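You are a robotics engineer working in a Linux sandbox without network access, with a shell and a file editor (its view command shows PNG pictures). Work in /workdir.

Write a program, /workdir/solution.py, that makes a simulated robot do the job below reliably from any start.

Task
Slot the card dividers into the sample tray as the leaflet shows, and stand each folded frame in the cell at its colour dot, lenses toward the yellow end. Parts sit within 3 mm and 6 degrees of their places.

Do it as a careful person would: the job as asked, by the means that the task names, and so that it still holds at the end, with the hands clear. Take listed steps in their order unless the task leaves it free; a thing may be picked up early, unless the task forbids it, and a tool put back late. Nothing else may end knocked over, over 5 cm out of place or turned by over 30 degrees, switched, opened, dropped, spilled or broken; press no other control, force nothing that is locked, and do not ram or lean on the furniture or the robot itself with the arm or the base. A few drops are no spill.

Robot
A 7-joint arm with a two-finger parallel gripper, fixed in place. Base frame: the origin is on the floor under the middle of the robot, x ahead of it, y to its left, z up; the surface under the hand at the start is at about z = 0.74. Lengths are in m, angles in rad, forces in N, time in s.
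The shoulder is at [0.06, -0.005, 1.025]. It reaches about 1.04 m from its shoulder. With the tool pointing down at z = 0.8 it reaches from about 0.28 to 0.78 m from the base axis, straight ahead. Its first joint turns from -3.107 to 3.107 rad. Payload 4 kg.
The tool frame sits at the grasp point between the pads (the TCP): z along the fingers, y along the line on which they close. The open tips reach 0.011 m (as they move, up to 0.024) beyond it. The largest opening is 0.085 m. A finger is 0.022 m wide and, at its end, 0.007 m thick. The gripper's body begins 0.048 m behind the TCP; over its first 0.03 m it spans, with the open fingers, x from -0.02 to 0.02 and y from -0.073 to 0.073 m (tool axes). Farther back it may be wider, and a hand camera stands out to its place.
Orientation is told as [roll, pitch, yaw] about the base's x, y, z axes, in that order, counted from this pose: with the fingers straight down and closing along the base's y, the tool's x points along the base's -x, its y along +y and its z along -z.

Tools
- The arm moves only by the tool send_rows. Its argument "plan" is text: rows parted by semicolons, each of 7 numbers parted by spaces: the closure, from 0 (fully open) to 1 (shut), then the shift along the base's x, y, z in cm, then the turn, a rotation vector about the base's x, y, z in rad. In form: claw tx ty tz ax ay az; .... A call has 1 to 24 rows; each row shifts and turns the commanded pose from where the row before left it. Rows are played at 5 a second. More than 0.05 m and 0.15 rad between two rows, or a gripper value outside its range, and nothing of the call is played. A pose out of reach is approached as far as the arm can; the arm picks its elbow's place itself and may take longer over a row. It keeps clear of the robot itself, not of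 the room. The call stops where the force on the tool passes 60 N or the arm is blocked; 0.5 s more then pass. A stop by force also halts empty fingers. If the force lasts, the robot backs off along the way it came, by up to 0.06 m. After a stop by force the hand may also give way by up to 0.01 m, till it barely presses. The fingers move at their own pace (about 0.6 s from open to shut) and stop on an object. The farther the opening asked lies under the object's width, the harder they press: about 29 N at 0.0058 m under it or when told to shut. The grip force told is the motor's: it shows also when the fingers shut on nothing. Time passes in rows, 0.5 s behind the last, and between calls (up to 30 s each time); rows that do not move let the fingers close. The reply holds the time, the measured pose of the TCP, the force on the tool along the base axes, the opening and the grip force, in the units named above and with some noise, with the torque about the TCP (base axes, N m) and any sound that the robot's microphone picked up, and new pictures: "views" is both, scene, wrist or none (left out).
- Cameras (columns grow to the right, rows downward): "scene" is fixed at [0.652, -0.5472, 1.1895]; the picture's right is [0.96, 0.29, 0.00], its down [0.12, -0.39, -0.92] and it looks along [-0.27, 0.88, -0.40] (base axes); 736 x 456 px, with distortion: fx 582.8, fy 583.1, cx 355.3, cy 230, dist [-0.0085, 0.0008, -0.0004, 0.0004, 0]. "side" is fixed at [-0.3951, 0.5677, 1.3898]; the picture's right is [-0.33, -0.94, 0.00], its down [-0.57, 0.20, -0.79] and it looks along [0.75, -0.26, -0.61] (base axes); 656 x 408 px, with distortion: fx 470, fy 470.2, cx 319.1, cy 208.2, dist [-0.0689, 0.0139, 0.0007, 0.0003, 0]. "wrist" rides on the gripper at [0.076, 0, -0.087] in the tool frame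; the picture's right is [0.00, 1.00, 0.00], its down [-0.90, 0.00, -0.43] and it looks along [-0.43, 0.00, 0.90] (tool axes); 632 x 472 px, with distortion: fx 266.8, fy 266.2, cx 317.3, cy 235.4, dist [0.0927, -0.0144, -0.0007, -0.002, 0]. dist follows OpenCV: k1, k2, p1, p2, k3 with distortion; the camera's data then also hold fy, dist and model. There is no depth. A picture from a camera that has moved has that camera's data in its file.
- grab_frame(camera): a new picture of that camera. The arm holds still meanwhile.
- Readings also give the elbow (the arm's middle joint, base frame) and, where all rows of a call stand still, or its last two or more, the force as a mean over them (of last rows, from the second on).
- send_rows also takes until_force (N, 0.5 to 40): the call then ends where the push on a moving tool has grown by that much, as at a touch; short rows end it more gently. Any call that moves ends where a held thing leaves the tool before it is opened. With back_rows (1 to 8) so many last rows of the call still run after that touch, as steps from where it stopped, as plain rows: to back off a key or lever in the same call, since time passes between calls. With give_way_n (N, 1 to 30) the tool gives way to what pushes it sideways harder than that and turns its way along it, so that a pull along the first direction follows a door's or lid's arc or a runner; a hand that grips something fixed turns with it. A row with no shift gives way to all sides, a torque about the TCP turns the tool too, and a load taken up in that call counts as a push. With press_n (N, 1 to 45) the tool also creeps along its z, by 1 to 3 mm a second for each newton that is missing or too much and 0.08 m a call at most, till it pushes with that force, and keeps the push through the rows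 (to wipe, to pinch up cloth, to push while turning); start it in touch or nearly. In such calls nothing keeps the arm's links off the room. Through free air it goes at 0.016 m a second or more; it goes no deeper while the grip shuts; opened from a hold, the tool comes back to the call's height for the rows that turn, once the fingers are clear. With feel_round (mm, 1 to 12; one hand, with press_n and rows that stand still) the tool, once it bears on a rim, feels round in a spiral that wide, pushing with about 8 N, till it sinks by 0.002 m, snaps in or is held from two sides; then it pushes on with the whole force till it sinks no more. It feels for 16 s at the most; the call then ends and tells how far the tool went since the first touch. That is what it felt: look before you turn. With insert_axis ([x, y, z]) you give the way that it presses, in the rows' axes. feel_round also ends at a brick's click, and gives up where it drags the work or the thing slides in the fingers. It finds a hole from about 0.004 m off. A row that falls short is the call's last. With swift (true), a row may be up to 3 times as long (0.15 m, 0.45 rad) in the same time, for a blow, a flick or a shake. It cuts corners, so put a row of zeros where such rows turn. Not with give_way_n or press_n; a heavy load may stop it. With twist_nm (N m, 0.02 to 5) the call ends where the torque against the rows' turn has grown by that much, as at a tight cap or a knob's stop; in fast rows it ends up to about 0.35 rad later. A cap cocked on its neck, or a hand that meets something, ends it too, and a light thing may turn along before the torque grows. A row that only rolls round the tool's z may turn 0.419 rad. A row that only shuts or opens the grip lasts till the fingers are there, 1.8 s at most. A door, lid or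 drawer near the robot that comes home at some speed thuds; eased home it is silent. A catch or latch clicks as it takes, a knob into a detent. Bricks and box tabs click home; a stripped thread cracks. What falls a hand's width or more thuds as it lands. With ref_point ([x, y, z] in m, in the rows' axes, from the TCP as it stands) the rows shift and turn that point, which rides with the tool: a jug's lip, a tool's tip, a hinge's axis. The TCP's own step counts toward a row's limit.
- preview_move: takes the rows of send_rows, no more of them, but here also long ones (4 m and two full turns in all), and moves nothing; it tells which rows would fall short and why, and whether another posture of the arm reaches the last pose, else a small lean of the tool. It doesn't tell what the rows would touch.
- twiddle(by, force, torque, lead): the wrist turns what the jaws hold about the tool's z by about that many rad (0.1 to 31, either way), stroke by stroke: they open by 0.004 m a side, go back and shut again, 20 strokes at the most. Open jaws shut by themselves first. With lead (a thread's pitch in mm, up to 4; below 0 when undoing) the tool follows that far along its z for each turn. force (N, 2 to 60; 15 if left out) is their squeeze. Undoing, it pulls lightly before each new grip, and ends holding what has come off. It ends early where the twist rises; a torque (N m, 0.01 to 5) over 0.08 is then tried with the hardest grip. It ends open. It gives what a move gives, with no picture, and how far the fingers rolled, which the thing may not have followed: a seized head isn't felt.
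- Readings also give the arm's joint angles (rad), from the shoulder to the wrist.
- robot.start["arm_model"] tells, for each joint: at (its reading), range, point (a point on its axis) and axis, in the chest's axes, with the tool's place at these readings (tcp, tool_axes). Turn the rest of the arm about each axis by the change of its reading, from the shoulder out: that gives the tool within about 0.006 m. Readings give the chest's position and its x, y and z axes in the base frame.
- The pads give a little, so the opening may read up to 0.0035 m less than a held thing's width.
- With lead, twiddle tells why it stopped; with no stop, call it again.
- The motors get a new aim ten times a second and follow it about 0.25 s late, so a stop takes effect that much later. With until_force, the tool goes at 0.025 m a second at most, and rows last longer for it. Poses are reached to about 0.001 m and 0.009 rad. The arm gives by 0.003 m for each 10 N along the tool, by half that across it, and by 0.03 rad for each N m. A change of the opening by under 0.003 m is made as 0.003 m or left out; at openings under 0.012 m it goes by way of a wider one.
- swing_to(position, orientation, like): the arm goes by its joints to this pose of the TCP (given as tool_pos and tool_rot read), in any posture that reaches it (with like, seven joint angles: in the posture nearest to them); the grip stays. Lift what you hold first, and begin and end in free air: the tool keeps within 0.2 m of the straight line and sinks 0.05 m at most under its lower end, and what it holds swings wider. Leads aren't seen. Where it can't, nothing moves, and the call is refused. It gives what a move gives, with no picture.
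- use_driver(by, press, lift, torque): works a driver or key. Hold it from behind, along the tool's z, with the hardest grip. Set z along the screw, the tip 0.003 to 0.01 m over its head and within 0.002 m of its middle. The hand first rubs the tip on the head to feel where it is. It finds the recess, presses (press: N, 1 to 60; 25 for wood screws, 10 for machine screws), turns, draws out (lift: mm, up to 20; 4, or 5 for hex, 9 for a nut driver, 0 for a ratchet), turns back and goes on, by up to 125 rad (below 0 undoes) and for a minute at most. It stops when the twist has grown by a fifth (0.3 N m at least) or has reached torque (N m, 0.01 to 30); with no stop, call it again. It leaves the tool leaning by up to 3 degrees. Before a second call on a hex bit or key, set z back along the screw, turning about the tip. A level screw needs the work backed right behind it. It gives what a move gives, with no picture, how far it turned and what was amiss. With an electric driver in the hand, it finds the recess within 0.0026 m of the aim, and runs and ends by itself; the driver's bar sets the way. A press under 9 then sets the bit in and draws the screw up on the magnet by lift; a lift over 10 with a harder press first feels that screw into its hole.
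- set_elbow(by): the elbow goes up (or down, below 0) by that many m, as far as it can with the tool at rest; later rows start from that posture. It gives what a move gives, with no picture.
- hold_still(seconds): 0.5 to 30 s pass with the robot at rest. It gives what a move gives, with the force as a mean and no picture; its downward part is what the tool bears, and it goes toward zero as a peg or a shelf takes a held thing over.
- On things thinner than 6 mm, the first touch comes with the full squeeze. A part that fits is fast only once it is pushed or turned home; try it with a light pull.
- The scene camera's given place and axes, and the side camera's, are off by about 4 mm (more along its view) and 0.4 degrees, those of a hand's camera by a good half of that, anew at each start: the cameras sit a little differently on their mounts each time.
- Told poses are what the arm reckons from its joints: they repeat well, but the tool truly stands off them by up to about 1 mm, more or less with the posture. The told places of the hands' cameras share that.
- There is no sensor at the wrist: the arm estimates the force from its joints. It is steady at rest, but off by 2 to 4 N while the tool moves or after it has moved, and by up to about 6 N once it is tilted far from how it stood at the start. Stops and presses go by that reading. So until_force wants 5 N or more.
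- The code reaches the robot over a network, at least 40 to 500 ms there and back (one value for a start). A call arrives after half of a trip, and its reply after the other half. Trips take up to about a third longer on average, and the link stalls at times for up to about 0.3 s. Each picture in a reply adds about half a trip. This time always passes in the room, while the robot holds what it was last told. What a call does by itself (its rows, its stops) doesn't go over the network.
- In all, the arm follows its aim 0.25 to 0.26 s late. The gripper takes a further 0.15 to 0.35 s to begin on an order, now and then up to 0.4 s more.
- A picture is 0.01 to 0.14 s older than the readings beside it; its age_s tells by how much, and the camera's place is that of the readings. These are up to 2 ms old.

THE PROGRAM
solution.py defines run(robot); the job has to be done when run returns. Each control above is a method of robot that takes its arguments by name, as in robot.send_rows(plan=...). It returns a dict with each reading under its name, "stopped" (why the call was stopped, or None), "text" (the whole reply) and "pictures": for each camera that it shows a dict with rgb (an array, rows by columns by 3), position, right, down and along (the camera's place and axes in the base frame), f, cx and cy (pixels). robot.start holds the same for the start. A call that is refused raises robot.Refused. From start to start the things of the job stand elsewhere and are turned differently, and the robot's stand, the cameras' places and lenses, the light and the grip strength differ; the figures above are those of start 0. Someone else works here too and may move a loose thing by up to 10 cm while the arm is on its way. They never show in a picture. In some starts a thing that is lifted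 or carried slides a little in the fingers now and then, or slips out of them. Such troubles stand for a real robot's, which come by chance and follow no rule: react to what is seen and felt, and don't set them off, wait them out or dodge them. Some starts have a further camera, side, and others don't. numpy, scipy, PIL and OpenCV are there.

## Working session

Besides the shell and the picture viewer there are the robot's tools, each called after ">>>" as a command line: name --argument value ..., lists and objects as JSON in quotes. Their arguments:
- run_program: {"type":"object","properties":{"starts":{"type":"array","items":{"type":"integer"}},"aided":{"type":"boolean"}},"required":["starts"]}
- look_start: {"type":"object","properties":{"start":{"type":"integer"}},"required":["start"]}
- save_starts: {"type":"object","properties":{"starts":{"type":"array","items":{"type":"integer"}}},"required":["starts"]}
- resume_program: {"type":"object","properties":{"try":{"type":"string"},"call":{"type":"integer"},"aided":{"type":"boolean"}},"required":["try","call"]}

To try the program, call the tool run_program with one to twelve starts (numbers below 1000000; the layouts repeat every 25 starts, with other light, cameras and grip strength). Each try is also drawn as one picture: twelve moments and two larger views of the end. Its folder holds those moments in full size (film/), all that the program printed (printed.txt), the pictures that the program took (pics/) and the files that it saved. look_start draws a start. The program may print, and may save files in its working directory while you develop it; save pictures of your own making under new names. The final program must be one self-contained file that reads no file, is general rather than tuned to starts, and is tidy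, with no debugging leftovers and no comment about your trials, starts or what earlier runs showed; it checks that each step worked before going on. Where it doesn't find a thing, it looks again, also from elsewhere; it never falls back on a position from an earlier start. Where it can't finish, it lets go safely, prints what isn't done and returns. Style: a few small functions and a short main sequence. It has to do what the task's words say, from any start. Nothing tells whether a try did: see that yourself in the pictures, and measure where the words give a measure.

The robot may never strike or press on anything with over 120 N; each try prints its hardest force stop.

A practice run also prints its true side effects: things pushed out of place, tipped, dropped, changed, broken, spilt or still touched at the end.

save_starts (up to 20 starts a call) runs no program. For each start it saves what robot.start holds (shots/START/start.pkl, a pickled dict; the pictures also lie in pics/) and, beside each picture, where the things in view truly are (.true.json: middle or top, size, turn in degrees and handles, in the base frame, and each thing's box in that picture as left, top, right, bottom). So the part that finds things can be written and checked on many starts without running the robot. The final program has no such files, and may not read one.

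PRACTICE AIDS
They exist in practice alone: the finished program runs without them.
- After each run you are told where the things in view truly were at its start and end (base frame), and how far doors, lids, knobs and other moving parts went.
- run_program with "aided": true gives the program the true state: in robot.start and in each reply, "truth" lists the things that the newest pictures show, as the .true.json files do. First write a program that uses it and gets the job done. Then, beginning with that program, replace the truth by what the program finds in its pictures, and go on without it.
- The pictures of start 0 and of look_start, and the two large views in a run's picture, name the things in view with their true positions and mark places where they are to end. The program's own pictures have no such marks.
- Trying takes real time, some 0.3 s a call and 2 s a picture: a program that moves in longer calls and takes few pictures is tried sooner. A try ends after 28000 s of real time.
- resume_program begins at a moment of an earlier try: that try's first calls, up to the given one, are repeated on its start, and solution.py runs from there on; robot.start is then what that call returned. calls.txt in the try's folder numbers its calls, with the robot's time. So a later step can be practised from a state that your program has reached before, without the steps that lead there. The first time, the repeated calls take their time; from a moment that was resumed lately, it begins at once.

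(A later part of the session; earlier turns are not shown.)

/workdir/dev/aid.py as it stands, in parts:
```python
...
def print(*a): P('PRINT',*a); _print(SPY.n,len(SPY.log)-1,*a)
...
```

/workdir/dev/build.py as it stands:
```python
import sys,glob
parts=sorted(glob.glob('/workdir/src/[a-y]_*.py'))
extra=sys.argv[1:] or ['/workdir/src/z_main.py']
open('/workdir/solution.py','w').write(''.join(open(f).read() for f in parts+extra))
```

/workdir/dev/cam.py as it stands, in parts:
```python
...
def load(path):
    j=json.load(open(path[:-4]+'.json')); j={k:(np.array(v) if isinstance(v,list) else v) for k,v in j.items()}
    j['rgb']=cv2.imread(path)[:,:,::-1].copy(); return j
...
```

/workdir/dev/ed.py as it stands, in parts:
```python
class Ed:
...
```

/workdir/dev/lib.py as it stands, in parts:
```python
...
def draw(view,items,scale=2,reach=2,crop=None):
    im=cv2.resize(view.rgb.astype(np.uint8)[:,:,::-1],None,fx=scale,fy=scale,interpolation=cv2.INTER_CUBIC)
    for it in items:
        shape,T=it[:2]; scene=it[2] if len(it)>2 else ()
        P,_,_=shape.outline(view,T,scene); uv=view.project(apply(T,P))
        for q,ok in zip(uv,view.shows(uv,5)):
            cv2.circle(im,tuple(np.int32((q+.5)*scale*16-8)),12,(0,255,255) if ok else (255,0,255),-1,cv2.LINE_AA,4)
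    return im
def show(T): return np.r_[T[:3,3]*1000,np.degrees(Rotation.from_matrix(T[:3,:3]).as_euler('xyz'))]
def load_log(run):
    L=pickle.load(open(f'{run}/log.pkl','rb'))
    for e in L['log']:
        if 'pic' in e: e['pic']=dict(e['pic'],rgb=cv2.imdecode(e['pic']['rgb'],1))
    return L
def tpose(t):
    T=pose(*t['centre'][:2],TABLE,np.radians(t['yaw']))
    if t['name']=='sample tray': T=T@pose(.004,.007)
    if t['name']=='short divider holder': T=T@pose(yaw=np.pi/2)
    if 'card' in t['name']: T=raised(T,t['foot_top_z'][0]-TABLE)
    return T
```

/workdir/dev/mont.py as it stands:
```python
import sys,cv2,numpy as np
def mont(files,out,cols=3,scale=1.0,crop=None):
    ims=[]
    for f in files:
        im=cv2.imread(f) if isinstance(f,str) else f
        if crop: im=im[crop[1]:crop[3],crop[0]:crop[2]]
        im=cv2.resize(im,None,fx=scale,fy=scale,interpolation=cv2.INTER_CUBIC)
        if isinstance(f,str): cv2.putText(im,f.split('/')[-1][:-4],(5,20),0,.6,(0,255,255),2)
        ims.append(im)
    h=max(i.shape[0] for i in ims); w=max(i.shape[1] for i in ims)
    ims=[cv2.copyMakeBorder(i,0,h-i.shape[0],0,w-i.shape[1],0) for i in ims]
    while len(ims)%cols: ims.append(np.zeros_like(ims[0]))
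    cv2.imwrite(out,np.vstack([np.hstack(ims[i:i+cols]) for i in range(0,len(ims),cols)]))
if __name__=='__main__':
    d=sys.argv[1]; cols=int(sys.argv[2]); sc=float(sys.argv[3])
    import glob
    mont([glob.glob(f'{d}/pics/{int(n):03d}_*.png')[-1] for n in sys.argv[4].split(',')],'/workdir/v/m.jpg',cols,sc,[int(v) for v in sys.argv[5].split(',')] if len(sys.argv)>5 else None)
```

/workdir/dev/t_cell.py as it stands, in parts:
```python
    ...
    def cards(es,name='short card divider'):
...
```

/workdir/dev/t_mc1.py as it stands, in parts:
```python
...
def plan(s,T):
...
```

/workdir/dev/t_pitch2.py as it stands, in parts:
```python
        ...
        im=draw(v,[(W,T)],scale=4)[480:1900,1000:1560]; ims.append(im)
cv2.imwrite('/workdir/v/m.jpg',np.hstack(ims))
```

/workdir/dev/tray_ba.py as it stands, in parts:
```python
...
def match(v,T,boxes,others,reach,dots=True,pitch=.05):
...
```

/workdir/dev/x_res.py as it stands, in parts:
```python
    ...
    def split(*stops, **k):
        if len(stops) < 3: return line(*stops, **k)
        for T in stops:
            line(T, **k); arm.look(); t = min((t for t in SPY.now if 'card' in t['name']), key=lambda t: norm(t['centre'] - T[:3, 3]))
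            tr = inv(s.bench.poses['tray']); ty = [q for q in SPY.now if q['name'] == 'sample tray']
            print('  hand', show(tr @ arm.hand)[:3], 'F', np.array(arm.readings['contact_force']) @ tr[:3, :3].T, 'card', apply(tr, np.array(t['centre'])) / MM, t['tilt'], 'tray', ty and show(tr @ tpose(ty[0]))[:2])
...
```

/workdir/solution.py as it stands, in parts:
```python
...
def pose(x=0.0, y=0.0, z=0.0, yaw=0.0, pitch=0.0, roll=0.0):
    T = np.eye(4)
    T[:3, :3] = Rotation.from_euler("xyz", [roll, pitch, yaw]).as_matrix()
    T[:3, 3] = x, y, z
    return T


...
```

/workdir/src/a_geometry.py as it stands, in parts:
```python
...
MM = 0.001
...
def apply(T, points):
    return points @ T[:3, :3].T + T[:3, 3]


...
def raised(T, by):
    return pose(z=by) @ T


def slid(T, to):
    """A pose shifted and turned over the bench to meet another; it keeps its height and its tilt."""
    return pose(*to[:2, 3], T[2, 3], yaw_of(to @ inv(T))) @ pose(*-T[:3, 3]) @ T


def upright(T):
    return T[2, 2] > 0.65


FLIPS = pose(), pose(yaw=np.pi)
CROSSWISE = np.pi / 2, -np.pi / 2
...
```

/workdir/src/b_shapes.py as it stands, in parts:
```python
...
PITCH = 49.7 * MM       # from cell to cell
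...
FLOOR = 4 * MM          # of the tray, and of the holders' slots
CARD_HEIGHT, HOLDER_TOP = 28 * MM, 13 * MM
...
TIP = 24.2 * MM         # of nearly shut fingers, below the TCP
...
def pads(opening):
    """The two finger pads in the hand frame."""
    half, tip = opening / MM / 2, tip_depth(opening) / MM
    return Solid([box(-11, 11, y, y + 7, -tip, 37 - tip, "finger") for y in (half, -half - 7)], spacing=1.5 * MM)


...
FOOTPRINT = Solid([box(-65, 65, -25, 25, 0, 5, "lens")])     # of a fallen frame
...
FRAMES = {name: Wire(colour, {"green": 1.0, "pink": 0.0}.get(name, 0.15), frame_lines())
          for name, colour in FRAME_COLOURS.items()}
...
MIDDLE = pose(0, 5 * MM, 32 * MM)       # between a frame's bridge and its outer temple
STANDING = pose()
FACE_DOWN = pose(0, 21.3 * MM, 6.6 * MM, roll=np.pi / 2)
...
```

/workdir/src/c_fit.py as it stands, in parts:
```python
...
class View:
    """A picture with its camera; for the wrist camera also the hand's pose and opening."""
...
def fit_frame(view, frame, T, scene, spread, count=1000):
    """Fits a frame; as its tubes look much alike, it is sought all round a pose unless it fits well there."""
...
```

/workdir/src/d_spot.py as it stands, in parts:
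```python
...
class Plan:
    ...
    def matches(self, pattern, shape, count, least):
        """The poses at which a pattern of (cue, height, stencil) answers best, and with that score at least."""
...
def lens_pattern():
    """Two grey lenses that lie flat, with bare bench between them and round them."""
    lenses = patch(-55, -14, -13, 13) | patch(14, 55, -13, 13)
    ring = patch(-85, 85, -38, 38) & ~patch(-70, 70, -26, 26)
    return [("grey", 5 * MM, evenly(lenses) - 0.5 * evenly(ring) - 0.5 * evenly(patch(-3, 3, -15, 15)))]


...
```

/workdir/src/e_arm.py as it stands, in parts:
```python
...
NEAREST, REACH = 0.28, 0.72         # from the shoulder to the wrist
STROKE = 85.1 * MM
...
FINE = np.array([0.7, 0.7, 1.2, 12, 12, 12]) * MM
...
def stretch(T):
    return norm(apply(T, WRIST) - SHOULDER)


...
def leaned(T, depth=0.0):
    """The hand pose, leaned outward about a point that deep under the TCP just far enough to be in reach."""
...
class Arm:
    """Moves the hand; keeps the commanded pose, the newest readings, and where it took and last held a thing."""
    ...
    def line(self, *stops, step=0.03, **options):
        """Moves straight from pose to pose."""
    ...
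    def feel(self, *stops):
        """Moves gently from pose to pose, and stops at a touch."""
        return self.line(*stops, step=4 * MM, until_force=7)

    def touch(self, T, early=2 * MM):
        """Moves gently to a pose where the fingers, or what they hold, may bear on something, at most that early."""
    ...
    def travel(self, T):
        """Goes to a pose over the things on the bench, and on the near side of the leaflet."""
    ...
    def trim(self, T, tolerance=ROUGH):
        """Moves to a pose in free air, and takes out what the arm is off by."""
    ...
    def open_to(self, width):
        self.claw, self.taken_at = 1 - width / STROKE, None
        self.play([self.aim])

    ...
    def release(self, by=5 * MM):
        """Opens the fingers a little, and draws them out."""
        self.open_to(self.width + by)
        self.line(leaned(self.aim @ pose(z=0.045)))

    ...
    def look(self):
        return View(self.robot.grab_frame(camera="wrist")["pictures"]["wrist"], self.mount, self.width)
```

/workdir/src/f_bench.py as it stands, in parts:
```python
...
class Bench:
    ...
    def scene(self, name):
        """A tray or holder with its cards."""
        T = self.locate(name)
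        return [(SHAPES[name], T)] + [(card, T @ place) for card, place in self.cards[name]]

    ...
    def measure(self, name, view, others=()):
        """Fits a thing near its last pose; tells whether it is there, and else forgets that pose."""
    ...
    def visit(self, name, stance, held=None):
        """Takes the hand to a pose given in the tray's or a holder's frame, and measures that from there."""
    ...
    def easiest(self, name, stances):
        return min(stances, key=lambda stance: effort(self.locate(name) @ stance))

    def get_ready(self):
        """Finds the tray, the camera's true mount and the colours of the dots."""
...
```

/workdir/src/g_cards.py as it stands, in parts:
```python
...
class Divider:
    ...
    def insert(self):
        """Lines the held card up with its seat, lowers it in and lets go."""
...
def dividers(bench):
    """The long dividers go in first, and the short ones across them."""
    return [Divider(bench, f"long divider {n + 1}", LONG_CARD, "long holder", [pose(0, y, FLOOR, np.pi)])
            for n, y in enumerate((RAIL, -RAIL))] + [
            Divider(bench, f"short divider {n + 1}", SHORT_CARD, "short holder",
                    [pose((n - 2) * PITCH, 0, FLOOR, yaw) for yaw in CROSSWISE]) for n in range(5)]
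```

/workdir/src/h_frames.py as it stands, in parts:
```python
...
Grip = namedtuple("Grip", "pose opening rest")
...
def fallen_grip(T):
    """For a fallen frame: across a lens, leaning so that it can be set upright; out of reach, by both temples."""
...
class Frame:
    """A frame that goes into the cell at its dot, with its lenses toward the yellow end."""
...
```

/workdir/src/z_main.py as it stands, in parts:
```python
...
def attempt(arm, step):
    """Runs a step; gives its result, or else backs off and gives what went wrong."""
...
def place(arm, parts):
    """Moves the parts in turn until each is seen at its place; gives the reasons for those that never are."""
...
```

```bash
cd /workdir && python3 dev/build.py && cmp solution.py dev/solution_054.py && awk '($1>=200 && $1<=216) || ($1>=315 && $1<=388) || ($1>=444 && $1<=449)' runs/055_start326/log.txt | grep -v " tray " | cut -c1-250
```

```text
202 51 take red 0.91 0.71 360 d [-0.3  -0.48 -0.27 -0.09 -0.03  0.01] true 0.1 0.7 0.3 yaw 0.4 tilt 0
207 51 take/pinch/touch/feel z 50.7 F [0.7, -0.2, 0.5] w 33.2 None 
208 51 take/pinch/touch z 46.7 F [-0.1, -0.5, 1.0] w 33.2 None 
209 51 take/pinch/grip/open_to z 46.6 F [0.1, -0.5, 1.0] w 23.9 None 
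211 52 take/in_hand red 0.96 0.67 340 d [ 0.2   0.46  0.08 -0.22 -0.79  0.31] true -0.9 -0.0 -0.2 yaw 0.2 tilt 0
212 52 carry/visit/travel z 119.6 F [-0.1, 0.5, -0.4] w 0.0 stopped in row 6: the held thing left the tool; the commanded pose is now the measured one 
212 52 PRINT TROUBLE carry/visit/travel it slipped out of the fingers
216 53 is_home/is_home red 0.13 0.55 53 d [  9.89 -16.71   0.85   0.07  -0.1    3.89] true -11.3 -32.5 -0.8 yaw -3.7 tilt 0
216 53 HOME red frame False
216 53 MOVE brown frame
317 72 is_home/is_home green 0.66 0.38 282 d [ 0.44  1.24 -0.08 -0.04 -0.    2.2 ] true -0.2 0.0 0.1 yaw 0.1 tilt 0
317 72 HOME green frame True
317 72 MOVE red frame
319 73 take red 0.22 0.06 84 d [ 1.04 -2.31 -0.07 -0.1  -0.29 28.57] true -28.1 34.1 6.9 yaw -0.2 tilt 90
319 73 take red 0.83 0.83 351 d [-39.95   0.3  -19.83   0.19  28.37   0.63] true 0.0 -0.3 -0.0 yaw -0.6 tilt 90
322 74 take red 0.67 0.71 289 d [ 0.    0.62  0.61 -0.94 -0.25  0.21] true 0.0 -0.6 -0.7 yaw -0.2 tilt 90
326 74 take/pinch/touch/feel z 23.4 F [-1.6, 0.0, 2.7] w 63.1 None 
327 74 take/pinch/touch z 20.7 F [-0.4, -1.3, 2.0] w 63.1 None 
328 74 take/pinch/grip/open_to z 22.2 F [-1.3, -1.0, 6.6] w 58.0 None 
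330 75 take/in_hand red 0.59 0.54 239 d [ 1.2  -0.62  6.37 -0.08 -4.5  -0.27] true 0.4 -1.4 -0.3 yaw 0.4 tilt 90
330 75 PRINT STAGE red frame
333 76 stage/in_hand red 0.59 0.60 245 d [ 0.17 -0.48 -0.17  0.81  0.14  0.13] true 0.6 -0.4 0.2 yaw 0.3 tilt 0
335 76 stage/set_down/touch/feel z 32.4 F [-2.2, -0.8, -0.1] w 55.6 stopped in row 8: the force on the tool changed by as much as was asked; the commanded pose now lies on the ro 
336 76 stage/set_down/touch z 31.5 F [-2.3, -1.5, 0.5] w 0.0 stopped in row 2: the held thing left the tool; the commanded pose is now the measured one 
336 76 PRINT TROUBLE stage/set_down/touch it slipped out of the fingers
342 77 is_home/is_home red 0.10 0.11 45 d [-2.69  6.33  0.04 -0.   -0.    7.8 ] true 7.9 43.0 -0.0 yaw -8.6 tilt 0
342 77 HOME red frame False
342 77 MOVE red frame
345 78 take red 0.00 0.01 0 d [-0.  0. -0.  0.  0. -0.] true 214.5 -2.6 36.4 yaw 0.0 tilt 0
363 86 SPOT {'tray': [507, 384, 740, 0, 0, -58], 'long holder': [309, 284, 740, 0, 0, 140], 'short holder': [286, 655, 740, 0, 0, -101], 'tin': [128, 499, 740, 0, 0, -138]}
363 86 PRINT SEARCH take/locate 4 []
363 86 take/locate red 0.56 0.59 88 d [-29.01   1.28  22.84   1.5   65.58  -0.09] true 3.6 -7.1 29.0 yaw -0.0 tilt 90
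363 86 take/locate red 0.31 0.14 141 d [ 53.36  -0.26  23.16 173.63  89.59 173.19] true 1.0 -34.2 13.2 yaw -0.0 tilt 0
365 87 take red 0.23 0.22 111 d [-1.27  2.25  1.5   0.39  7.21  1.83] true 1.1 -8.8 27.7 yaw -1.8 tilt 90
383 95 SPOT {'tray': [507, 384, 740, 0, 0, -58], 'long holder': [309, 284, 740, 0, 0, 140], 'short holder': [287, 655, 740, 0, 0, -101], 'tin': [128, 499, 740, 0, 0, -138]}
383 95 PRINT SEARCH take/locate 4 []
383 95 take/locate red 0.85 0.75 17 d [-36.11  -0.72  59.91   0.28  64.84  -0.72] true 40.6 -5.4 19.5 yaw 0.3 tilt 90
383 95 take/locate red 0.32 0.17 169 d [  28.19    0.19   13.9   175.82  -89.63 -176.06] true 7.6 -34.8 12.0 yaw 0.0 tilt 0
385 96 take red 0.23 0.14 111 d [37.71  3.38 -7.95 -0.45  8.64 -0.25] true -1.3 -10.2 27.4 yaw 0.2 tilt 90
385 96 PRINT TROUBLE take it did not show where it was
388 97 is_home/is_home red 0.11 0.45 48 d [ 10.74 -16.47  -0.43   0.25   0.17   4.42] true -12.1 -32.1 0.5 yaw -4.2 tilt 0
388 97 HOME red frame False
388 97 MOVE red frame
445 123 SPOT {'tray': [507, 385, 740, 0, 0, -58], 'long holder': [309, 284, 740, 0, 0, 140], 'short holder': [286, 655, 740, 0, 0, -101], 'tin': [128, 499, 740, 0, 0, -138]}
445 123 PRINT SEARCH take/locate 4 []
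445 123 take/locate red 0.52 0.60 82 d [-29.     0.64  22.49   0.68  65.51  -0.29] true 3.3 -6.8 29.0 yaw 0.1 tilt 90
445 123 take/locate red 0.33 0.16 175 d [  28.18    0.08   14.93  172.71  -89.9  -173.69] true 6.8 -34.9 11.1 yaw 0.0 tilt 0
447 124 take red 0.22 0.21 111 d [-1.71  2.17  1.78  1.89  7.23  1.6 ] true 1.3 -8.0 27.8 yaw -1.4 tilt 90
447 124 PRINT TROUBLE take it did not show where it was
```

```bash
cd /workdir/dev && python3 - <<'E'
from lib import *
L=load_log('/workdir/runs/055_start326'); ims=[]
for n in (53,74,75,76,77,87,96,124):
    e=L['log'][n]; im=e['pic']['rgb'][:,:,::-1].copy(); cv2.putText(im,'%d %s'%(n,e['tag']),(5,22),0,.7,(0,255,255),2); ims.append(cv2.resize(im,(505,378),interpolation=cv2.INTER_AREA))
cv2.imwrite('/workdir/v/m.jpg',np.vstack([np.hstack(ims[i:i+4]) for i in (0,4)]))
E
```

```text
(no output)
```

View /workdir/v/m.jpg

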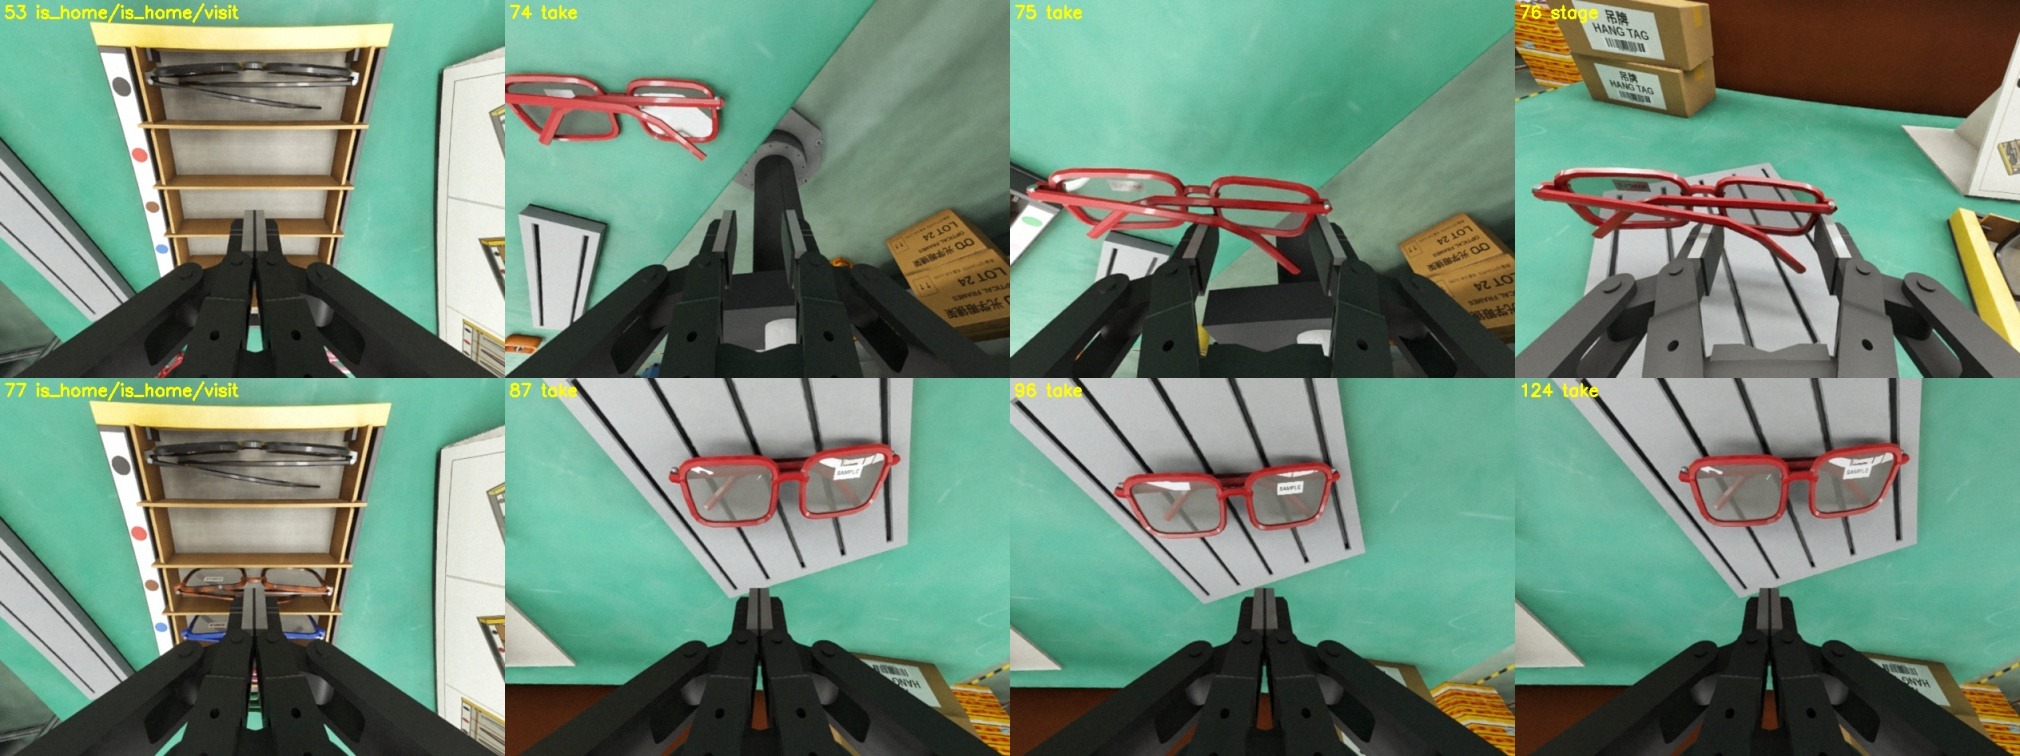

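```bash
cd /workdir/dev && python3 - <<'E'
from lib import *
import re
for run in sorted(glob.glob('/workdir/runs/0[2-5]*')):
    if not os.path.exists(run+'/log.txt'): continue
    t=open(run+'/log.txt').read()
    if not re.search(r'grip/open_to z \S+ F \[[^\]]*\] w [45]\d',t): continue
    L=pickle.load(open(run+'/log.pkl','rb')); M=L['moves']
    for k,(n,tag,r) in enumerate(M):
        if tag.endswith('grip/open_to') and .045<r['grip_width']<.062:
            out=[]
            for n2,tg,q in M[k:k+12]:
                out.append('%s %.1f%s'%(tg.split('/')[-1][:4],q['grip_width']*1e3,'!' if q['stopped'] else ''))
                if 'release' in tg or q['grip_width']<.001: break
            ih=[re.search(r'd (\[.*\])',l)[1] for l in t.split('\n') if 'in_hand' in l and n<int(l.split()[0])<n+4]
            nxt=[l.split('true')[-1] for l in t.split('\n') if re.match(r'\d+ \d+ take ',l) and n2<int(l.split()[0])<n2+7]
            print(run[-12:],n,'F%.0f'%r['grasp_force'],' '.join(out),ih[:1],nxt[:1])
E
```

```text
/020_start32 345 F25 open 59.5 lift 59.5 trav 59.5 trav 0.0! ['[-1.02  2.08 -0.26  2.65 -0.17  0.85]'] [' -54.0 -2.7 259.4 yaw 0.0 tilt 0']
/021_start32 307 F24 open 59.2 lift 59.2 trav 58.8 trav 58.8 trim 58.8 trim 58.8 feel 58.8 touc 58.8 open 63.6 ['[-0.94  1.51  0.34  0.15 -0.72  1.48]'] [' -0.5 0.9 0.1 yaw -0.0 tilt 0']
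/031_start19 129 F0 open 48.3 lift 48.3 trav 48.3 trav 48.3 trav 48.3 trav 48.3 open 51.5 trav 51.5 trim 51.5 feel 51.5 touc 51.5 open 0.0 [] []
/031_start19 146 F0 open 51.5 lift 51.5 trav 51.5 [] []
s/031_start5 253 F0 open 51.2 lift 51.2 trav 51.2 trav 51.2 trav 51.7 trav 51.7 trav 51.2 open 44.4 trav 44.4 trim 44.4 feel 44.4 touc 44.4 [] []
/037_start19 290 F0 open 49.6 lift 49.6 trav 49.6 trav 49.6 trav 49.6 trav 49.6 trav 49.6 lift 49.6 trav 49.6 trav 49.6 [] []
/038_start10 132 F0 open 46.7 lift 46.7 trav 46.7 trav 46.7 trav 46.7 trav 46.7 lift 46.7 trav 46.7 trav 46.7 trav 46.7 trav 46.7 open 0.0 [] []
/038_start16 153 F0 open 49.6 lift 49.6 trav 49.6 trav 49.6 trav 49.6 trav 49.6 open 46.4 trav 46.7 trim 46.7 trim 46.4 trim 46.7 trim 46.4 [] []
/038_start19 255 F0 open 46.1 lift 46.1 trav 46.1 trav 46.1 trav 46.1 trav 46.1 trav 46.1 open 38.7 trav 38.7 trim 38.7 feel 38.7 touc 38.7 [] []
055_start326 328 F32 open 58.0 lift 55.6 trav 55.6 trav 55.6 trim 55.6 feel 55.6! touc 0.0! ['[ 1.2  -0.62  6.37 -0.08 -4.5  -0.27]'] []
```

```bash
cd /workdir/dev && python3 - <<'E'
from lib import *
import re
tot=0;ns=0
for run in sorted(glob.glob('/workdir/runs/0[1-5]*')):
    if not os.path.exists(run+'/log.pkl'): continue
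    L=pickle.load(open(run+'/log.pkl','rb')); M=L.get('moves',[])
    if len(M)<200 or 'x_' in open(run+'/solution.py').read()[-3000:]: continue
    tot+=1; held=None; out=[]
    for k,tag,r in M:
        if tag.endswith('grip/open_to') and r['grip_width']>.001 and r['grasp_force']>5: held=r['grip_width']; t0=r['time_s']
        elif tag.endswith('open_to'): held=None
        elif held and (r['grip_width']<.001 or 'left the tool' in str(r['stopped'])):
            s='card' if held<.005 else 'FRAME %d %s +%.1fs'%(k,tag,r['time_s']-t0)
            if held>.005:
                e=[e for e in L['log'] if e['call']>k][:14]; p=np.array(r['tool_pos'])
                c=[t for x in e for t in x['truth'] or [] if t['name']=='sample frame']; tr=[t for x in L['log'] for t in x['truth'] or [] if t['name']=='sample tray']
                if c and tr:
                    t=min(c,key=lambda t:norm(np.array(t['centre'][:2])-p[:2])); s+=' -> in tray axes %s tilt %d z %s d %.0f'%((inv(tpose(tr[-1]))@pose(*t['centre']))[:2,3].round(3)*1e3,t['tilt'],t['foot_top_z'],1e3*norm(np.array(t['centre'][:2])-p[:2]))
            out.append(s); held=None
    if out: ns+=1; print(run[-12:],out)
print(tot,ns)
E
cat x_drop.py | head -50
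```

```text
/011_start14 ['card']
s/011_start6 ['card']
s/011_start7 ['FRAME 240 place_frame/take_frame/lift +1.7s -> in tray axes [404.  14.] tilt 90 z [0.74, 0.753] d 31']
s/011_start9 ['card']
/016_start15 ['FRAME 41 stage/carry/visit/travel +5.2s -> in tray axes [-81.   0.] tilt 1 z [0.787, 0.831] d 48', 'FRAME 113 stage/carry/visit/travel +3.7s -> in tray axes [ 254. -111.] tilt 90 z [0.74, 0.753] d 54', 'FRAME 128 stage/carry/visit/travel +3.2s -> in tray axes [160. 187.] tilt 90 z [0.74, 0.753] d 4', 'FRAME 280 stage/carry/visit/travel +13.0s -> in tray axes [-309.   33.] tilt 85 z [0.773, 0.794] d 20']
/019_start15 ['FRAME 125 stage/set_down/trim +10.8s -> in tray axes [-386.   44.] tilt 90 z [0.753, 0.766] d 83']
/020_start18 ['card', 'card', 'card']
/020_start31 ['card']
/020_start32 ['card', 'FRAME 314 carry/visit/travel +2.6s -> in tray axes [321. -59.] tilt 90 z [0.74, 0.753] d 10', 'FRAME 349 stage/travel +9.2s -> in tray axes [-248. -109.] tilt 90 z [0.753, 0.766] d 52']
/021_start32 ['FRAME 252 carry/visit/travel +2.9s -> in tray axes [373.  -1.] tilt 90 z [0.74, 0.753] d 21']
/021_start43 ['card']
s/030_start3 ['card', 'card']
/031_start13 ['card']
s/031_start5 ['card']
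s/037_start5 ['card']
040_start138 ['card']
042_start138 ['card']
042_start203 ['card']
044_start202 ['card', 'card']
045_start215 ['card']
045_start220 ['card']
046_start225 ['FRAME 344 take/pinch/lift +1.8s -> in tray axes [ 426. -151.] tilt 0 z [0.74, 0.783] d 20']
049_start244 ['card']
053_start260 ['card']
053_start262 ['card', 'card']
055_start321 ['card']
055_start322 ['card']
055_start324 ['card']
055_start326 ['FRAME 212 carry/visit/travel +3.9s -> in tray axes [ 267. -154.] tilt 90 z [0.74, 0.753] d 72', 'FRAME 336 stage/set_down/touch +18.5s -> in tray axes [-355.  -52.] tilt 90 z [0.753, 0.785] d 54']
055_start329 ['card']
104 30

def _run(robot):
    arm = Arm(robot); bench = Bench(arm)
    bench.cards = {"tray": [(d.card, d.seat) for d in dividers(bench)], "long holder": [], "short holder": []}
    arm.claw = 1 - arm.width / STROKE
    bench.get_ready()
    for i, (c, roll, h) in enumerate(zip(FRAMES, (0, 12, -14, -25, 0, -35), (0.06, 0.06, 0.06, 0.05, 0.09, 0.04))):
        f = Frame(bench, c, i); T = bench.poses[c]
        bench.visit(c, aside(T, best_bridge_grip(T, T))); T = bench.poses[c]
        held = f.pinch(T, best_bridge_grip(T, T), 33 * MM, h)
        arm.line(leaned(arm.aim @ held @ MIDDLE @ pose(roll=np.radians(roll)) @ inv(MIDDLE) @ inv(held)))
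        arm.open_to(40 * MM); arm.lift(0.04); arm.look()
        t = min([t for t in SPY.now if t['name'] == 'sample frame'], key=lambda t: norm(np.subtract(t['centre'], T[:3, 3])))
        print(c, roll, h, show(T), {k: v for k, v in t.items() if k not in ('box', 'name')})
    bench.survey(0)
    print({k: show(T) for k, T in spot(bench.views, (STANDING, *FALLEN)).items()})
```

```bash
cd /workdir && cat dev/x_wound.py; cat dev/x_seat.py | head -30; cp -r src src_054; python3 - <<'E'
import sys; sys.path.insert(0,'dev')
from ed import Ed
with Ed('src/b_shapes.py') as r:
    r("""TOPPLED = pose(0, -27 * MM) @ FACE_DOWN     # from where it stood
""","""FACE_UP = pose(0, -21.3 * MM, 16.3 * MM, roll=-np.pi / 2) @ pose(yaw=FOLD)
FALLEN = FACE_DOWN, FACE_UP
TOPPLED = pose(0, -27 * MM) @ FACE_DOWN     # from where it stood
""")
    r("((1, np.radians(8)), (-1, 0))","((1, FOLD), (-1, 0))")
    r("""TIP = 24.2 * MM         # of nearly shut fingers, below the TCP
""","""TIP = 24.2 * MM         # of nearly shut fingers, below the TCP
FOLD = np.radians(8)    # of a frame's outer temple
""")
with Ed('src/c_fit.py') as r:
    r("""LYING_ANYWHERE = np.array([55, 1, 55, 10, 2000, 10]) * MM
""","""STANDING_ANYWHERE = np.array([45, 45, 1, 10, 10, 2000]) * MM
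LYING_ANYWHERE = np.array([45, 1, 45, 10, 2000, 10]) * MM
""")
with Ed('src/d_spot.py') as r:
    r("""    guesses += [T @ flip @ FACE_DOWN for T in plan.matches(lens_pattern(), FOOTPRINT, 8, 0.3) for flip in FLIPS]
""","""    for T in plan.matches(lens_pattern(), FOOTPRINT, 8, 0.3):
        guesses += [T @ flip @ rest for flip in FLIPS for rest in FALLEN]
""")
with Ed('src/f_bench.py') as r:
    r('''        """Searches the newest survey for a frame that has fallen on the short holder or on the dividers."""
        for name, top in (("short holder", HOLDER_TOP), ("tray", FLOOR + CARD_HEIGHT)):
            if name in self.poses:
                T = raised(self.poses[name], top) @ FACE_DOWN
                view = min(self.views, key=lambda view: norm(view.eye - T[:3, 3]))
                found = fit_frame(view, FRAMES[colour], T, self.scene(name), LYING_ANYWHERE, 4000)
                if found.share > 0.5:
                    self.poses[colour] = slid(T, found.pose)
''','''        """Looks for a frame that has fallen on the short holder, into a cell or on the dividers."""
        for name, x, floor, top in PERCHES:
            view = self.visit(name, self.easiest(name, [pose(x, yaw=yaw) @ pose(0.03, 0, 0.17) for yaw in CROSSWISE]))
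            guesses = [(pose(x, 0, floor, -np.pi / 2), STANDING_ANYWHERE)]
            guesses += [(pose(x, 0, top) @ rest, LYING_ANYWHERE) for rest in FALLEN]
            guesses = [(self.poses[name] @ T, spread) for T, spread in guesses]
            found, T = max(((fit_frame(view, FRAMES[colour], T, self.scene(name), spread, 4000), T)
                            for T, spread in guesses), key=lambda option: option[0].share * option[0].count)
            if found.share > 0.45 and found.count > 120:
                self.poses[colour] = slid(T, found.pose)
                return
''')
    r('''

class Bench:''','''
# Where a frame may land off the bench: on what, how far along that, and at what height standing and lying.
PERCHES = [("short holder", 0, HOLDER_TOP, HOLDER_TOP)] + [
    ("tray", x * PITCH, FLOOR, FLOOR + CARD_HEIGHT) for x in (2, 0, -2)]


class Bench:''')
    r('''            if found.share < 0.42 and upright(T):
                T = T @ TOPPLED
''','''            if found.share < 0.42:
                T = T @ TOPPLED if upright(T) else other_face(T)
''')
with Ed('src/b_shapes.py') as r:
    r('''def on_holder(''','''def lenses_up(T):
    return T[2, 1] < -0.65


def other_face(T):
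    """The pose of a fallen frame that has the same outline from above, but lies on its other face."""
    now, then = FALLEN[::-1] if lenses_up(T) else FALLEN
    return T @ inv(now) @ FLIPS[1] @ then


def on_holder(''')
with Ed('src/h_frames.py') as r:
    r('''    """For a fallen frame: across a lens, leaning so that it can be set upright; out of reach, by both temples."""
    hand = pose(-34.6 * MM, -7 * MM, 20.5 * MM, np.pi / 2, np.radians(74)) @ pose(11 * MM, 0, 18.3 * MM)
    if stretch(T @ hand @ pose(z=0.03)) < REACH:
        return Grip(hand, 63 * MM, STANDING)
    hands = [MIDDLE @ pose(roll=-np.pi / 2) @ pose(z=TIP - 3 * MM) @ flip for flip in FLIPS]
    return Grip(inv(T) @ leaned(min((T @ hand for hand in hands), key=effort), TIP - 8 * MM), 16 * MM, FACE_DOWN)
''','''    """For a fallen frame: along a lens, leaning so that it can be set upright; out of reach, by what lies on top."""
    if lenses_up(T):
        tips = pose(-34.6 * MM, 6 * MM, 20.5 * MM, -np.pi / 2, np.radians(66))
        other = Grip(pose(-34.6 * MM, 4 * MM, 21.3 * MM, roll=np.pi / 2) @ pose(z=20 * MM), 53 * MM, FACE_UP)
    else:
        tips = pose(-34.6 * MM, -7 * MM, 20.5 * MM, np.pi / 2, np.radians(74))
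        other = Grip(MIDDLE @ pose(roll=-np.pi / 2) @ pose(z=TIP - 3 * MM), 16 * MM, FACE_DOWN)
    hand = tips @ pose(11 * MM, 0, 18.3 * MM)
    if stretch(T @ hand @ pose(z=0.03)) < REACH:
        return Grip(hand, 63 * MM, STANDING)
    hand = min((T @ other.pose @ flip for flip in FLIPS), key=effort)
    return other._replace(pose=inv(T) @ leaned(hand, TIP - 8 * MM))
''')
    r('''        self.arm.touch(raised(self.arm.aim, -height - 1 * MM), 20 * MM)    # landing on one end, it is pushed level
        self.arm.release(5 * MM if by_lens else 4 * MM)
''','''        down = raised(self.arm.aim, -height - 1 * MM)
        if by_lens:
            self.arm.feel(down)
        else:
            self.arm.touch(down, 20 * MM)       # landing on one end, it is pushed level
        self.arm.release(5 * MM if by_lens else 4 * MM)
''')
    r('''        places = [holder @ pose(z=HOLDER_TOP, yaw=k * np.pi / 60) @ pose(0, 25 * MM) @ rest for k in range(120)]
''','''        aside = pose(0, 26 * MM * held[2, 1], HOLDER_TOP)
        places = [holder @ pose(yaw=k * np.pi / 60) @ aside @ rest for k in range(120)]
''')
    r('''            if bench.measure(self.colour, arm.look()) and upright(bench.poses[self.colour]) == upright(T):
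''','''            if bench.measure(self.colour, arm.look()) and bench.poses[self.colour][2, :3] @ T[2, :3] > 0.9:
''')
E
```

```text
def _run(robot):
    global BENCH_
    arm = Arm(robot); arm.claw = 1 - arm.width / STROKE; BENCH_=Bench(arm)
    _print(arm.stance, arm.readings['joint angles'])
    arm.back_off()
    for n,tag,r in SPY.moves: _print(n,tag,r['tool_pos'],r['tool_rot'],r['joint angles'])

# sets some frames down off their place at first, to practise the re-seating (practice only)
OFFS={'black':(2.6,0,0),'red':(-2.6,0,0),'brown':(0,2.5,0),'blue':(1.5,0,4.5),'pink':(2.6,-0.7,0),'green':(-2,2,-3)}
_carry=Frame.carry
def carry(self,held):
    cell=self.cell; x,y,a=OFFS[self.colour]; self.cell=cell@pose(x*MM,y*MM,0,np.radians(a))
    try: return _carry(self,held)
    finally: self.cell=cell
Frame.carry=carry
```

```bash
cd /workdir && python3 - <<'E'
import sys; sys.path.insert(0,'dev')
from ed import Ed
with Ed('src/f_bench.py') as r:
    r("[pose(x, yaw=yaw) @ pose(0.03, 0, 0.17) for yaw in CROSSWISE]","[pose(x) @ flip @ pose(0.03, 0, 0.17) for flip in FLIPS]")
E
cat > dev/x_rest.py <<'E'

# resume with all dividers in: places the frames that are not home (practice only)
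def _run(robot):
    arm = Arm(robot); bench = Bench(arm)
    bench.cards = {"tray": [(d.card, d.seat) for d in dividers(bench)], "long holder": [], "short holder": []}
    arm.claw = 1 - arm.width / STROKE
    bench.get_ready()
    frames = [Frame(bench, colour, index) for index, colour in enumerate(bench.dots)]
    print({p.name: r for p, r in place(arm, [frame for frame in frames if not attempt(arm, frame.is_home)[0]]).items()})
E
python3 dev/build.py src/z_main.py dev/aid.py dev/x_rest.py; sed -n 338,343p runs/055_start326/calls.txt
```

```text
338 633.6 s send_rows
339 634.6 s send_rows
340 647.5 s swing_to
341 651.6 s send_rows
342 651.9 s grab_frame
343 658.8 s send_rows
```

>>> resume_program --try "055_start326" --call 342 --aided true

```text
start 326: the program ran to its end; ended at 977 s after 125 calls; force stops 0; side effects: none; picture: runs/056_start326/film.png
truly, at the start (base frame, m): sample tray middle [0.499, 0.384, 0.75], turned -58.0 degrees; long card divider middle [0.298, 0.269, 0.758], turned -39.0 degrees; long card divider middle [0.322, 0.299, 0.758], turned -39.0 degrees; short card divider middle [0.215, 0.669, 0.758], turned 79.0 degrees; short card divider middle [0.25, 0.662, 0.758], turned 79.0 degrees; short card divider middle [0.285, 0.655, 0.758], turned 79.0 degrees; short card divider middle [0.32, 0.648, 0.758], turned 79.0 degrees; short card divider middle [0.356, 0.64, 0.758], turned 79.0 degrees; sample frame middle [0.713, 0.211, 0.761], turned -137.0 degrees; sample frame middle [0.533, 0.103, 0.761], turned 53.0 degrees; sample frame middle [0.823, 0.147, 0.761], turned 117.0 degrees; sample frame middle [0.767, 0.07, 0.761], turned -29.0 degrees; sample frame middle [0.687, 0.271, 0.761], turned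 34.0 degrees; sample frame middle [0.619, 0.075, 0.761], turned -130.0 degrees; left temple middle [0.519, 0.109, 0.766], turned to 8.0 degrees (shut 8.0, open 90.0); right temple middle [0.531, 0.109, 0.766], turned to 0.0 degrees (shut 0.0, open 90.0)
truly, at the end (base frame, m): sample tray middle [0.5, 0.384, 0.75], turned -58.0 degrees; long card divider middle [0.57, 0.424, 0.758], turned -58.0 degrees; long card divider middle [0.444, 0.346, 0.758], turned -58.0 degrees; short card divider middle [0.559, 0.301, 0.758], turned 32.0 degrees; short card divider middle [0.533, 0.342, 0.758], turned 32.0 degrees; short card divider middle [0.506, 0.385, 0.758], turned 32.0 degrees; short card divider middle [0.481, 0.427, 0.758], turned 32.0 degrees; short card divider middle [0.455, 0.469, 0.758], turned 32.0 degrees; sample frame middle [0.437, 0.497, 0.765], turned -148.0 degrees; sample frame middle [0.277, 0.659, 0.769], turned 146.0 degrees; sample frame middle [0.491, 0.413, 0.765], turned -149.0 degrees; sample frame middle [0.516, 0.371, 0.765], turned -148.0 degrees; sample frame middle [0.542, 0.328, 0.765], turned -148.0 degrees; sample frame middle [0.569, 0.285, 0.765], turned -146.0 degrees; right temple middle [0.49, 0.407, 0.77], turned to 0.0 degrees (shut 0.0, open 90.0); left temple middle [0.501, 0.402, 0.77], turned to 8.0 degrees (shut 8.0, open 90.0)
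truly, parts that move: left temple turns from 8 (shut) to 90 (open) degrees: 8 at the start, 8 to 8.2 on the way, 8 at the end; right temple turns from 0 (shut) to 90 (open) degrees: 0 at the start, 0 to 0.5 on the way, 0 at the end; right temple turns from 0 (shut) to 90 (open) degrees: 0 at the start, 0 to 0 on the way, 0 at the end; right temple turns from 0 (shut) to 90 (open) degrees: 0 at the start, 0 to 0 on the way, 0 at the end
19 7 SEARCH get_ready/locate 4 []
25 10 SEARCH get_ready 5 []
58 25 SEARCH take/locate 4 []
69 27 TROUBLE take/pinch/touch something was in the way
79 29 TROUBLE take/pinch/touch something was in the way
91 31 TROUBLE take/pinch/touch something was in the way
101 33 TROUBLE take/pinch/touch something was in the way
112 35 TROUBLE take/pinch/touch something was in the way
122 37 TROUBLE take/pinch/touch something was in the way
125 38 {'red frame': 'something was in the way'}
TILTED sample frame [0.277, 0.659, 0.769] 146.0 90 [0.753, 0.785]
again ['red frame', 'red frame', 'red frame', 'red frame', 'red frame'] dots True pics 39 calls 125 time 976.5
```

```bash
cd /workdir && awk '($1>=20 && $1<=80)' runs/056_start326/log.txt | grep -v " tray \|is_home" | cut -c1-250; cd dev; python3 - <<'E'
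from lib import *
L=load_log('/workdir/runs/056_start326')
for n,tag,r in L['moves']:
    if 62<=n<=69: print(n,tag,r['tool_pos'],np.degrees(r['tool_rot']).round(1),r['contact_force'],r['grip_width'])
e=L['log'][27]; v=View(e['pic'],L['mount'],e['width']); f=e['fits'][-1]; print(show(f[2]))
g=fallen_grip(f[2]); print(g.opening,show(f[2]@g.pose)); print(apply(f[2]@g.pose,pads(g.opening).points)[:,2].min())
cv2.imwrite('/workdir/v/m.jpg',draw(v,[(FRAMES['red'],f[2])],2))
E
```

```text
25 10 SPOT {'tray': [507, 384, 740, 0, 0, -58], 'long holder': [309, 283, 740, 0, 0, 140], 'short holder': [286, 654, 740, 0, 0, -101], 'tin': [128, 498, 740, 0, 0, -138], 'black': [399, -601, 740, 0, 0, -112]}
25 10 PRINT SEARCH get_ready 5 []
29 12 HOME black frame True
31 13 HOME red frame False
33 14 HOME brown frame True
35 15 HOME blue frame True
37 16 HOME pink frame True
40 17 HOME green frame True
40 17 MOVE red frame
58 25 SPOT {'tray': [507, 384, 740, 0, 0, -58], 'long holder': [309, 283, 740, 0, 0, 140], 'short holder': [286, 654, 740, 0, 0, 78], 'tin': [128, 498, 740, 0, 0, -137]}
58 25 PRINT SEARCH take/locate 4 []
60 26 take/locate/visit shold 1.00 1.00 163 d [ 0.13  0.07  0.94 -0.03  0.01 -0.07] 
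60 26 take/locate/visit shold 1.00 1.00 163 d [ 0.13  0.07  0.94 -0.03  0.01 -0.07] 
60 26 take/locate red 0.22 0.24 80 d [  8.89  -6.1    0.11  -0.7   -0.22 165.33] true -0.9 -5.0 -0.2 yaw -7.9 tilt 90
60 26 take/locate red 0.41 0.36 185 d [-19.58   1.99  23.86  -0.56  66.51   0.38] true -0.6 -8.9 19.8 yaw -0.1 tilt 90
60 26 take/locate red 0.54 0.45 181 d [-20.04   0.72  21.79 178.08  65.49 176.32] true 2.3 16.2 23.4 yaw 1.6 tilt 90
63 27 take red 0.86 0.96 222 d [ 4.73 -0.94  0.34  0.69 -1.81  0.49] true 1.1 17.0 21.0 yaw -8.5 tilt 90
69 27 take/pinch/touch/feel z 61.2 F [-0.5, -0.7, -0.1] w 62.9 stopped in row 7: the force on the tool changed by as much as was asked; the commanded pose now lies on the ro 
69 27 PRINT TROUBLE take/pinch/touch something was in the way
72 28 HOME red frame False
72 28 MOVE red frame
74 29 take red 0.83 0.92 220 d [-0.36 -0.1  -0.21  0.9   0.02  0.5 ] true 1.4 16.8 21.3 yaw -8.5 tilt 90
79 29 take/pinch/touch/feel z 61.2 F [-0.2, -0.3, 0.2] w 62.9 stopped in row 7: the force on the tool changed by as much as was asked; the commanded pose now lies on the ro 
79 29 PRINT TROUBLE take/pinch/touch something was in the way
62 take/travel [0.3649, 0.6311, 0.8694] [ -8.8 -23.6  57.6] [-0.6, -0.8, -0.4] 0.0
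64 take/pinch/open_to [0.3653, 0.6308, 0.8695] [ -8.8 -23.6  57.6] [-0.6, -0.9, -0.4] 0.0629
65 take/pinch/travel [0.2941, 0.6349, 0.8174] [ -9.  -23.9  59.1] [-1.0, 0.0, -0.3] 0.0629
66 take/pinch/trim [0.2938, 0.6348, 0.8163] [ -9.  -23.8  59.1] [-0.1, -0.6, -0.4] 0.0629
67 take/pinch/trim [0.2938, 0.6348, 0.8164] [ -9.  -23.8  59.1] [0.0, -0.6, -0.5] 0.0629
68 take/pinch/trim [0.2928, 0.636, 0.8167] [ -8.5 -23.5  59.4] [0.7, -0.5, -0.5] 0.0629
69 take/pinch/touch/feel [0.2995, 0.6413, 0.8012] [ -8.4 -23.5  59.4] [-0.5, -0.7, -0.1] 0.0629
[286.89 676.38 769.58 -89.04   8.49 145.69]
0.063 [303.32 643.81 790.    -9.21 -22.78  59.28]
0.7635221668109031
```

View /workdir/v/m.jpg

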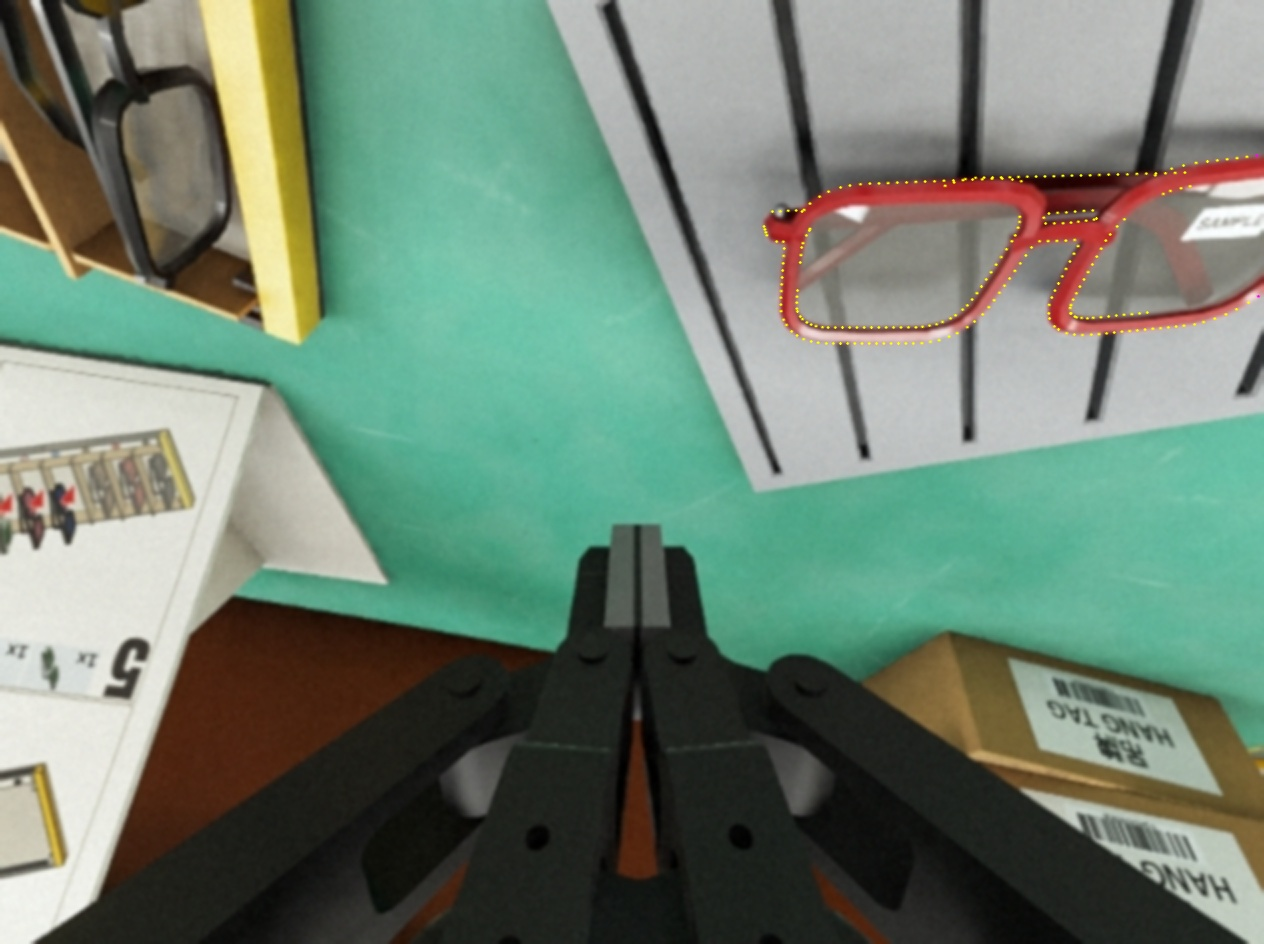

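```bash
cd /workdir && python3 - <<'E'
import pickle,numpy as np
L=pickle.load(open('runs/056_start326/log.pkl','rb'))
T=L['log'][27]['fits'][-1][2]
open('dev/x_gap.py','w').write('''

def _run(robot):
    arm = Arm(robot); bench = Bench(arm); arm.mount=np.array(%r); arm.claw = 1 - arm.width / STROKE
    bench.poses.update({k:np.array(v) for k,v in %r.items()}); bench.cards["short holder"]=[]; bench.cards["long holder"]=[]
    T=np.array(%r); bench.poses['red']=T=slid(raised(bench.poses['short holder'],HOLDER_TOP)@FACE_UP,T)
    arm.open_to(63*MM)
    for dx,dz in ((0,0),(-1,0),(-2,0),(-3,0),(1,0),(0,-3),(0,-6),(-1,-3)):
        hand=T@pose(dx*MM,0,dz*MM)@fallen_grip(T).pose; over=hand@pose(z=.03)
        arm.travel(over); arm.trim(over,FINE); bench.measure('red',arm.look())
        P_=bench.poses['red']
        ok=arm.feel(hand@inv(over)@arm.aim)
        print(dx,dz,'refit',show(inv(T)@P_),ok,'tips in frame',(apply(inv(P_)@arm.hand,np.array([-.011,0,-.0183]))/MM).round(1))
        arm.line(over); bench.measure('red',arm.look()); T=bench.poses['red']
'''%(L['mount'].tolist(),{k:v.tolist() for k,v in L['poses'].items() if k in('tray','short holder','long holder')},T.tolist()))
E
python3 dev/build.py src/z_main.py dev/aid.py dev/x_gap.py; sed -n 1,2p runs/056_start326/calls.txt; wc -l runs/056_start326/calls.txt; grep -n grab runs/056_start326/calls.txt | sed -n '104,107p'
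```

```text
1 1.0 s send_rows
2 4.6 s swing_to
467 runs/056_start326/calls.txt
400:400 808.4 s grab_frame
402:402 835.7 s grab_frame
405:405 849.1 s grab_frame
414:414 865.9 s grab_frame
```

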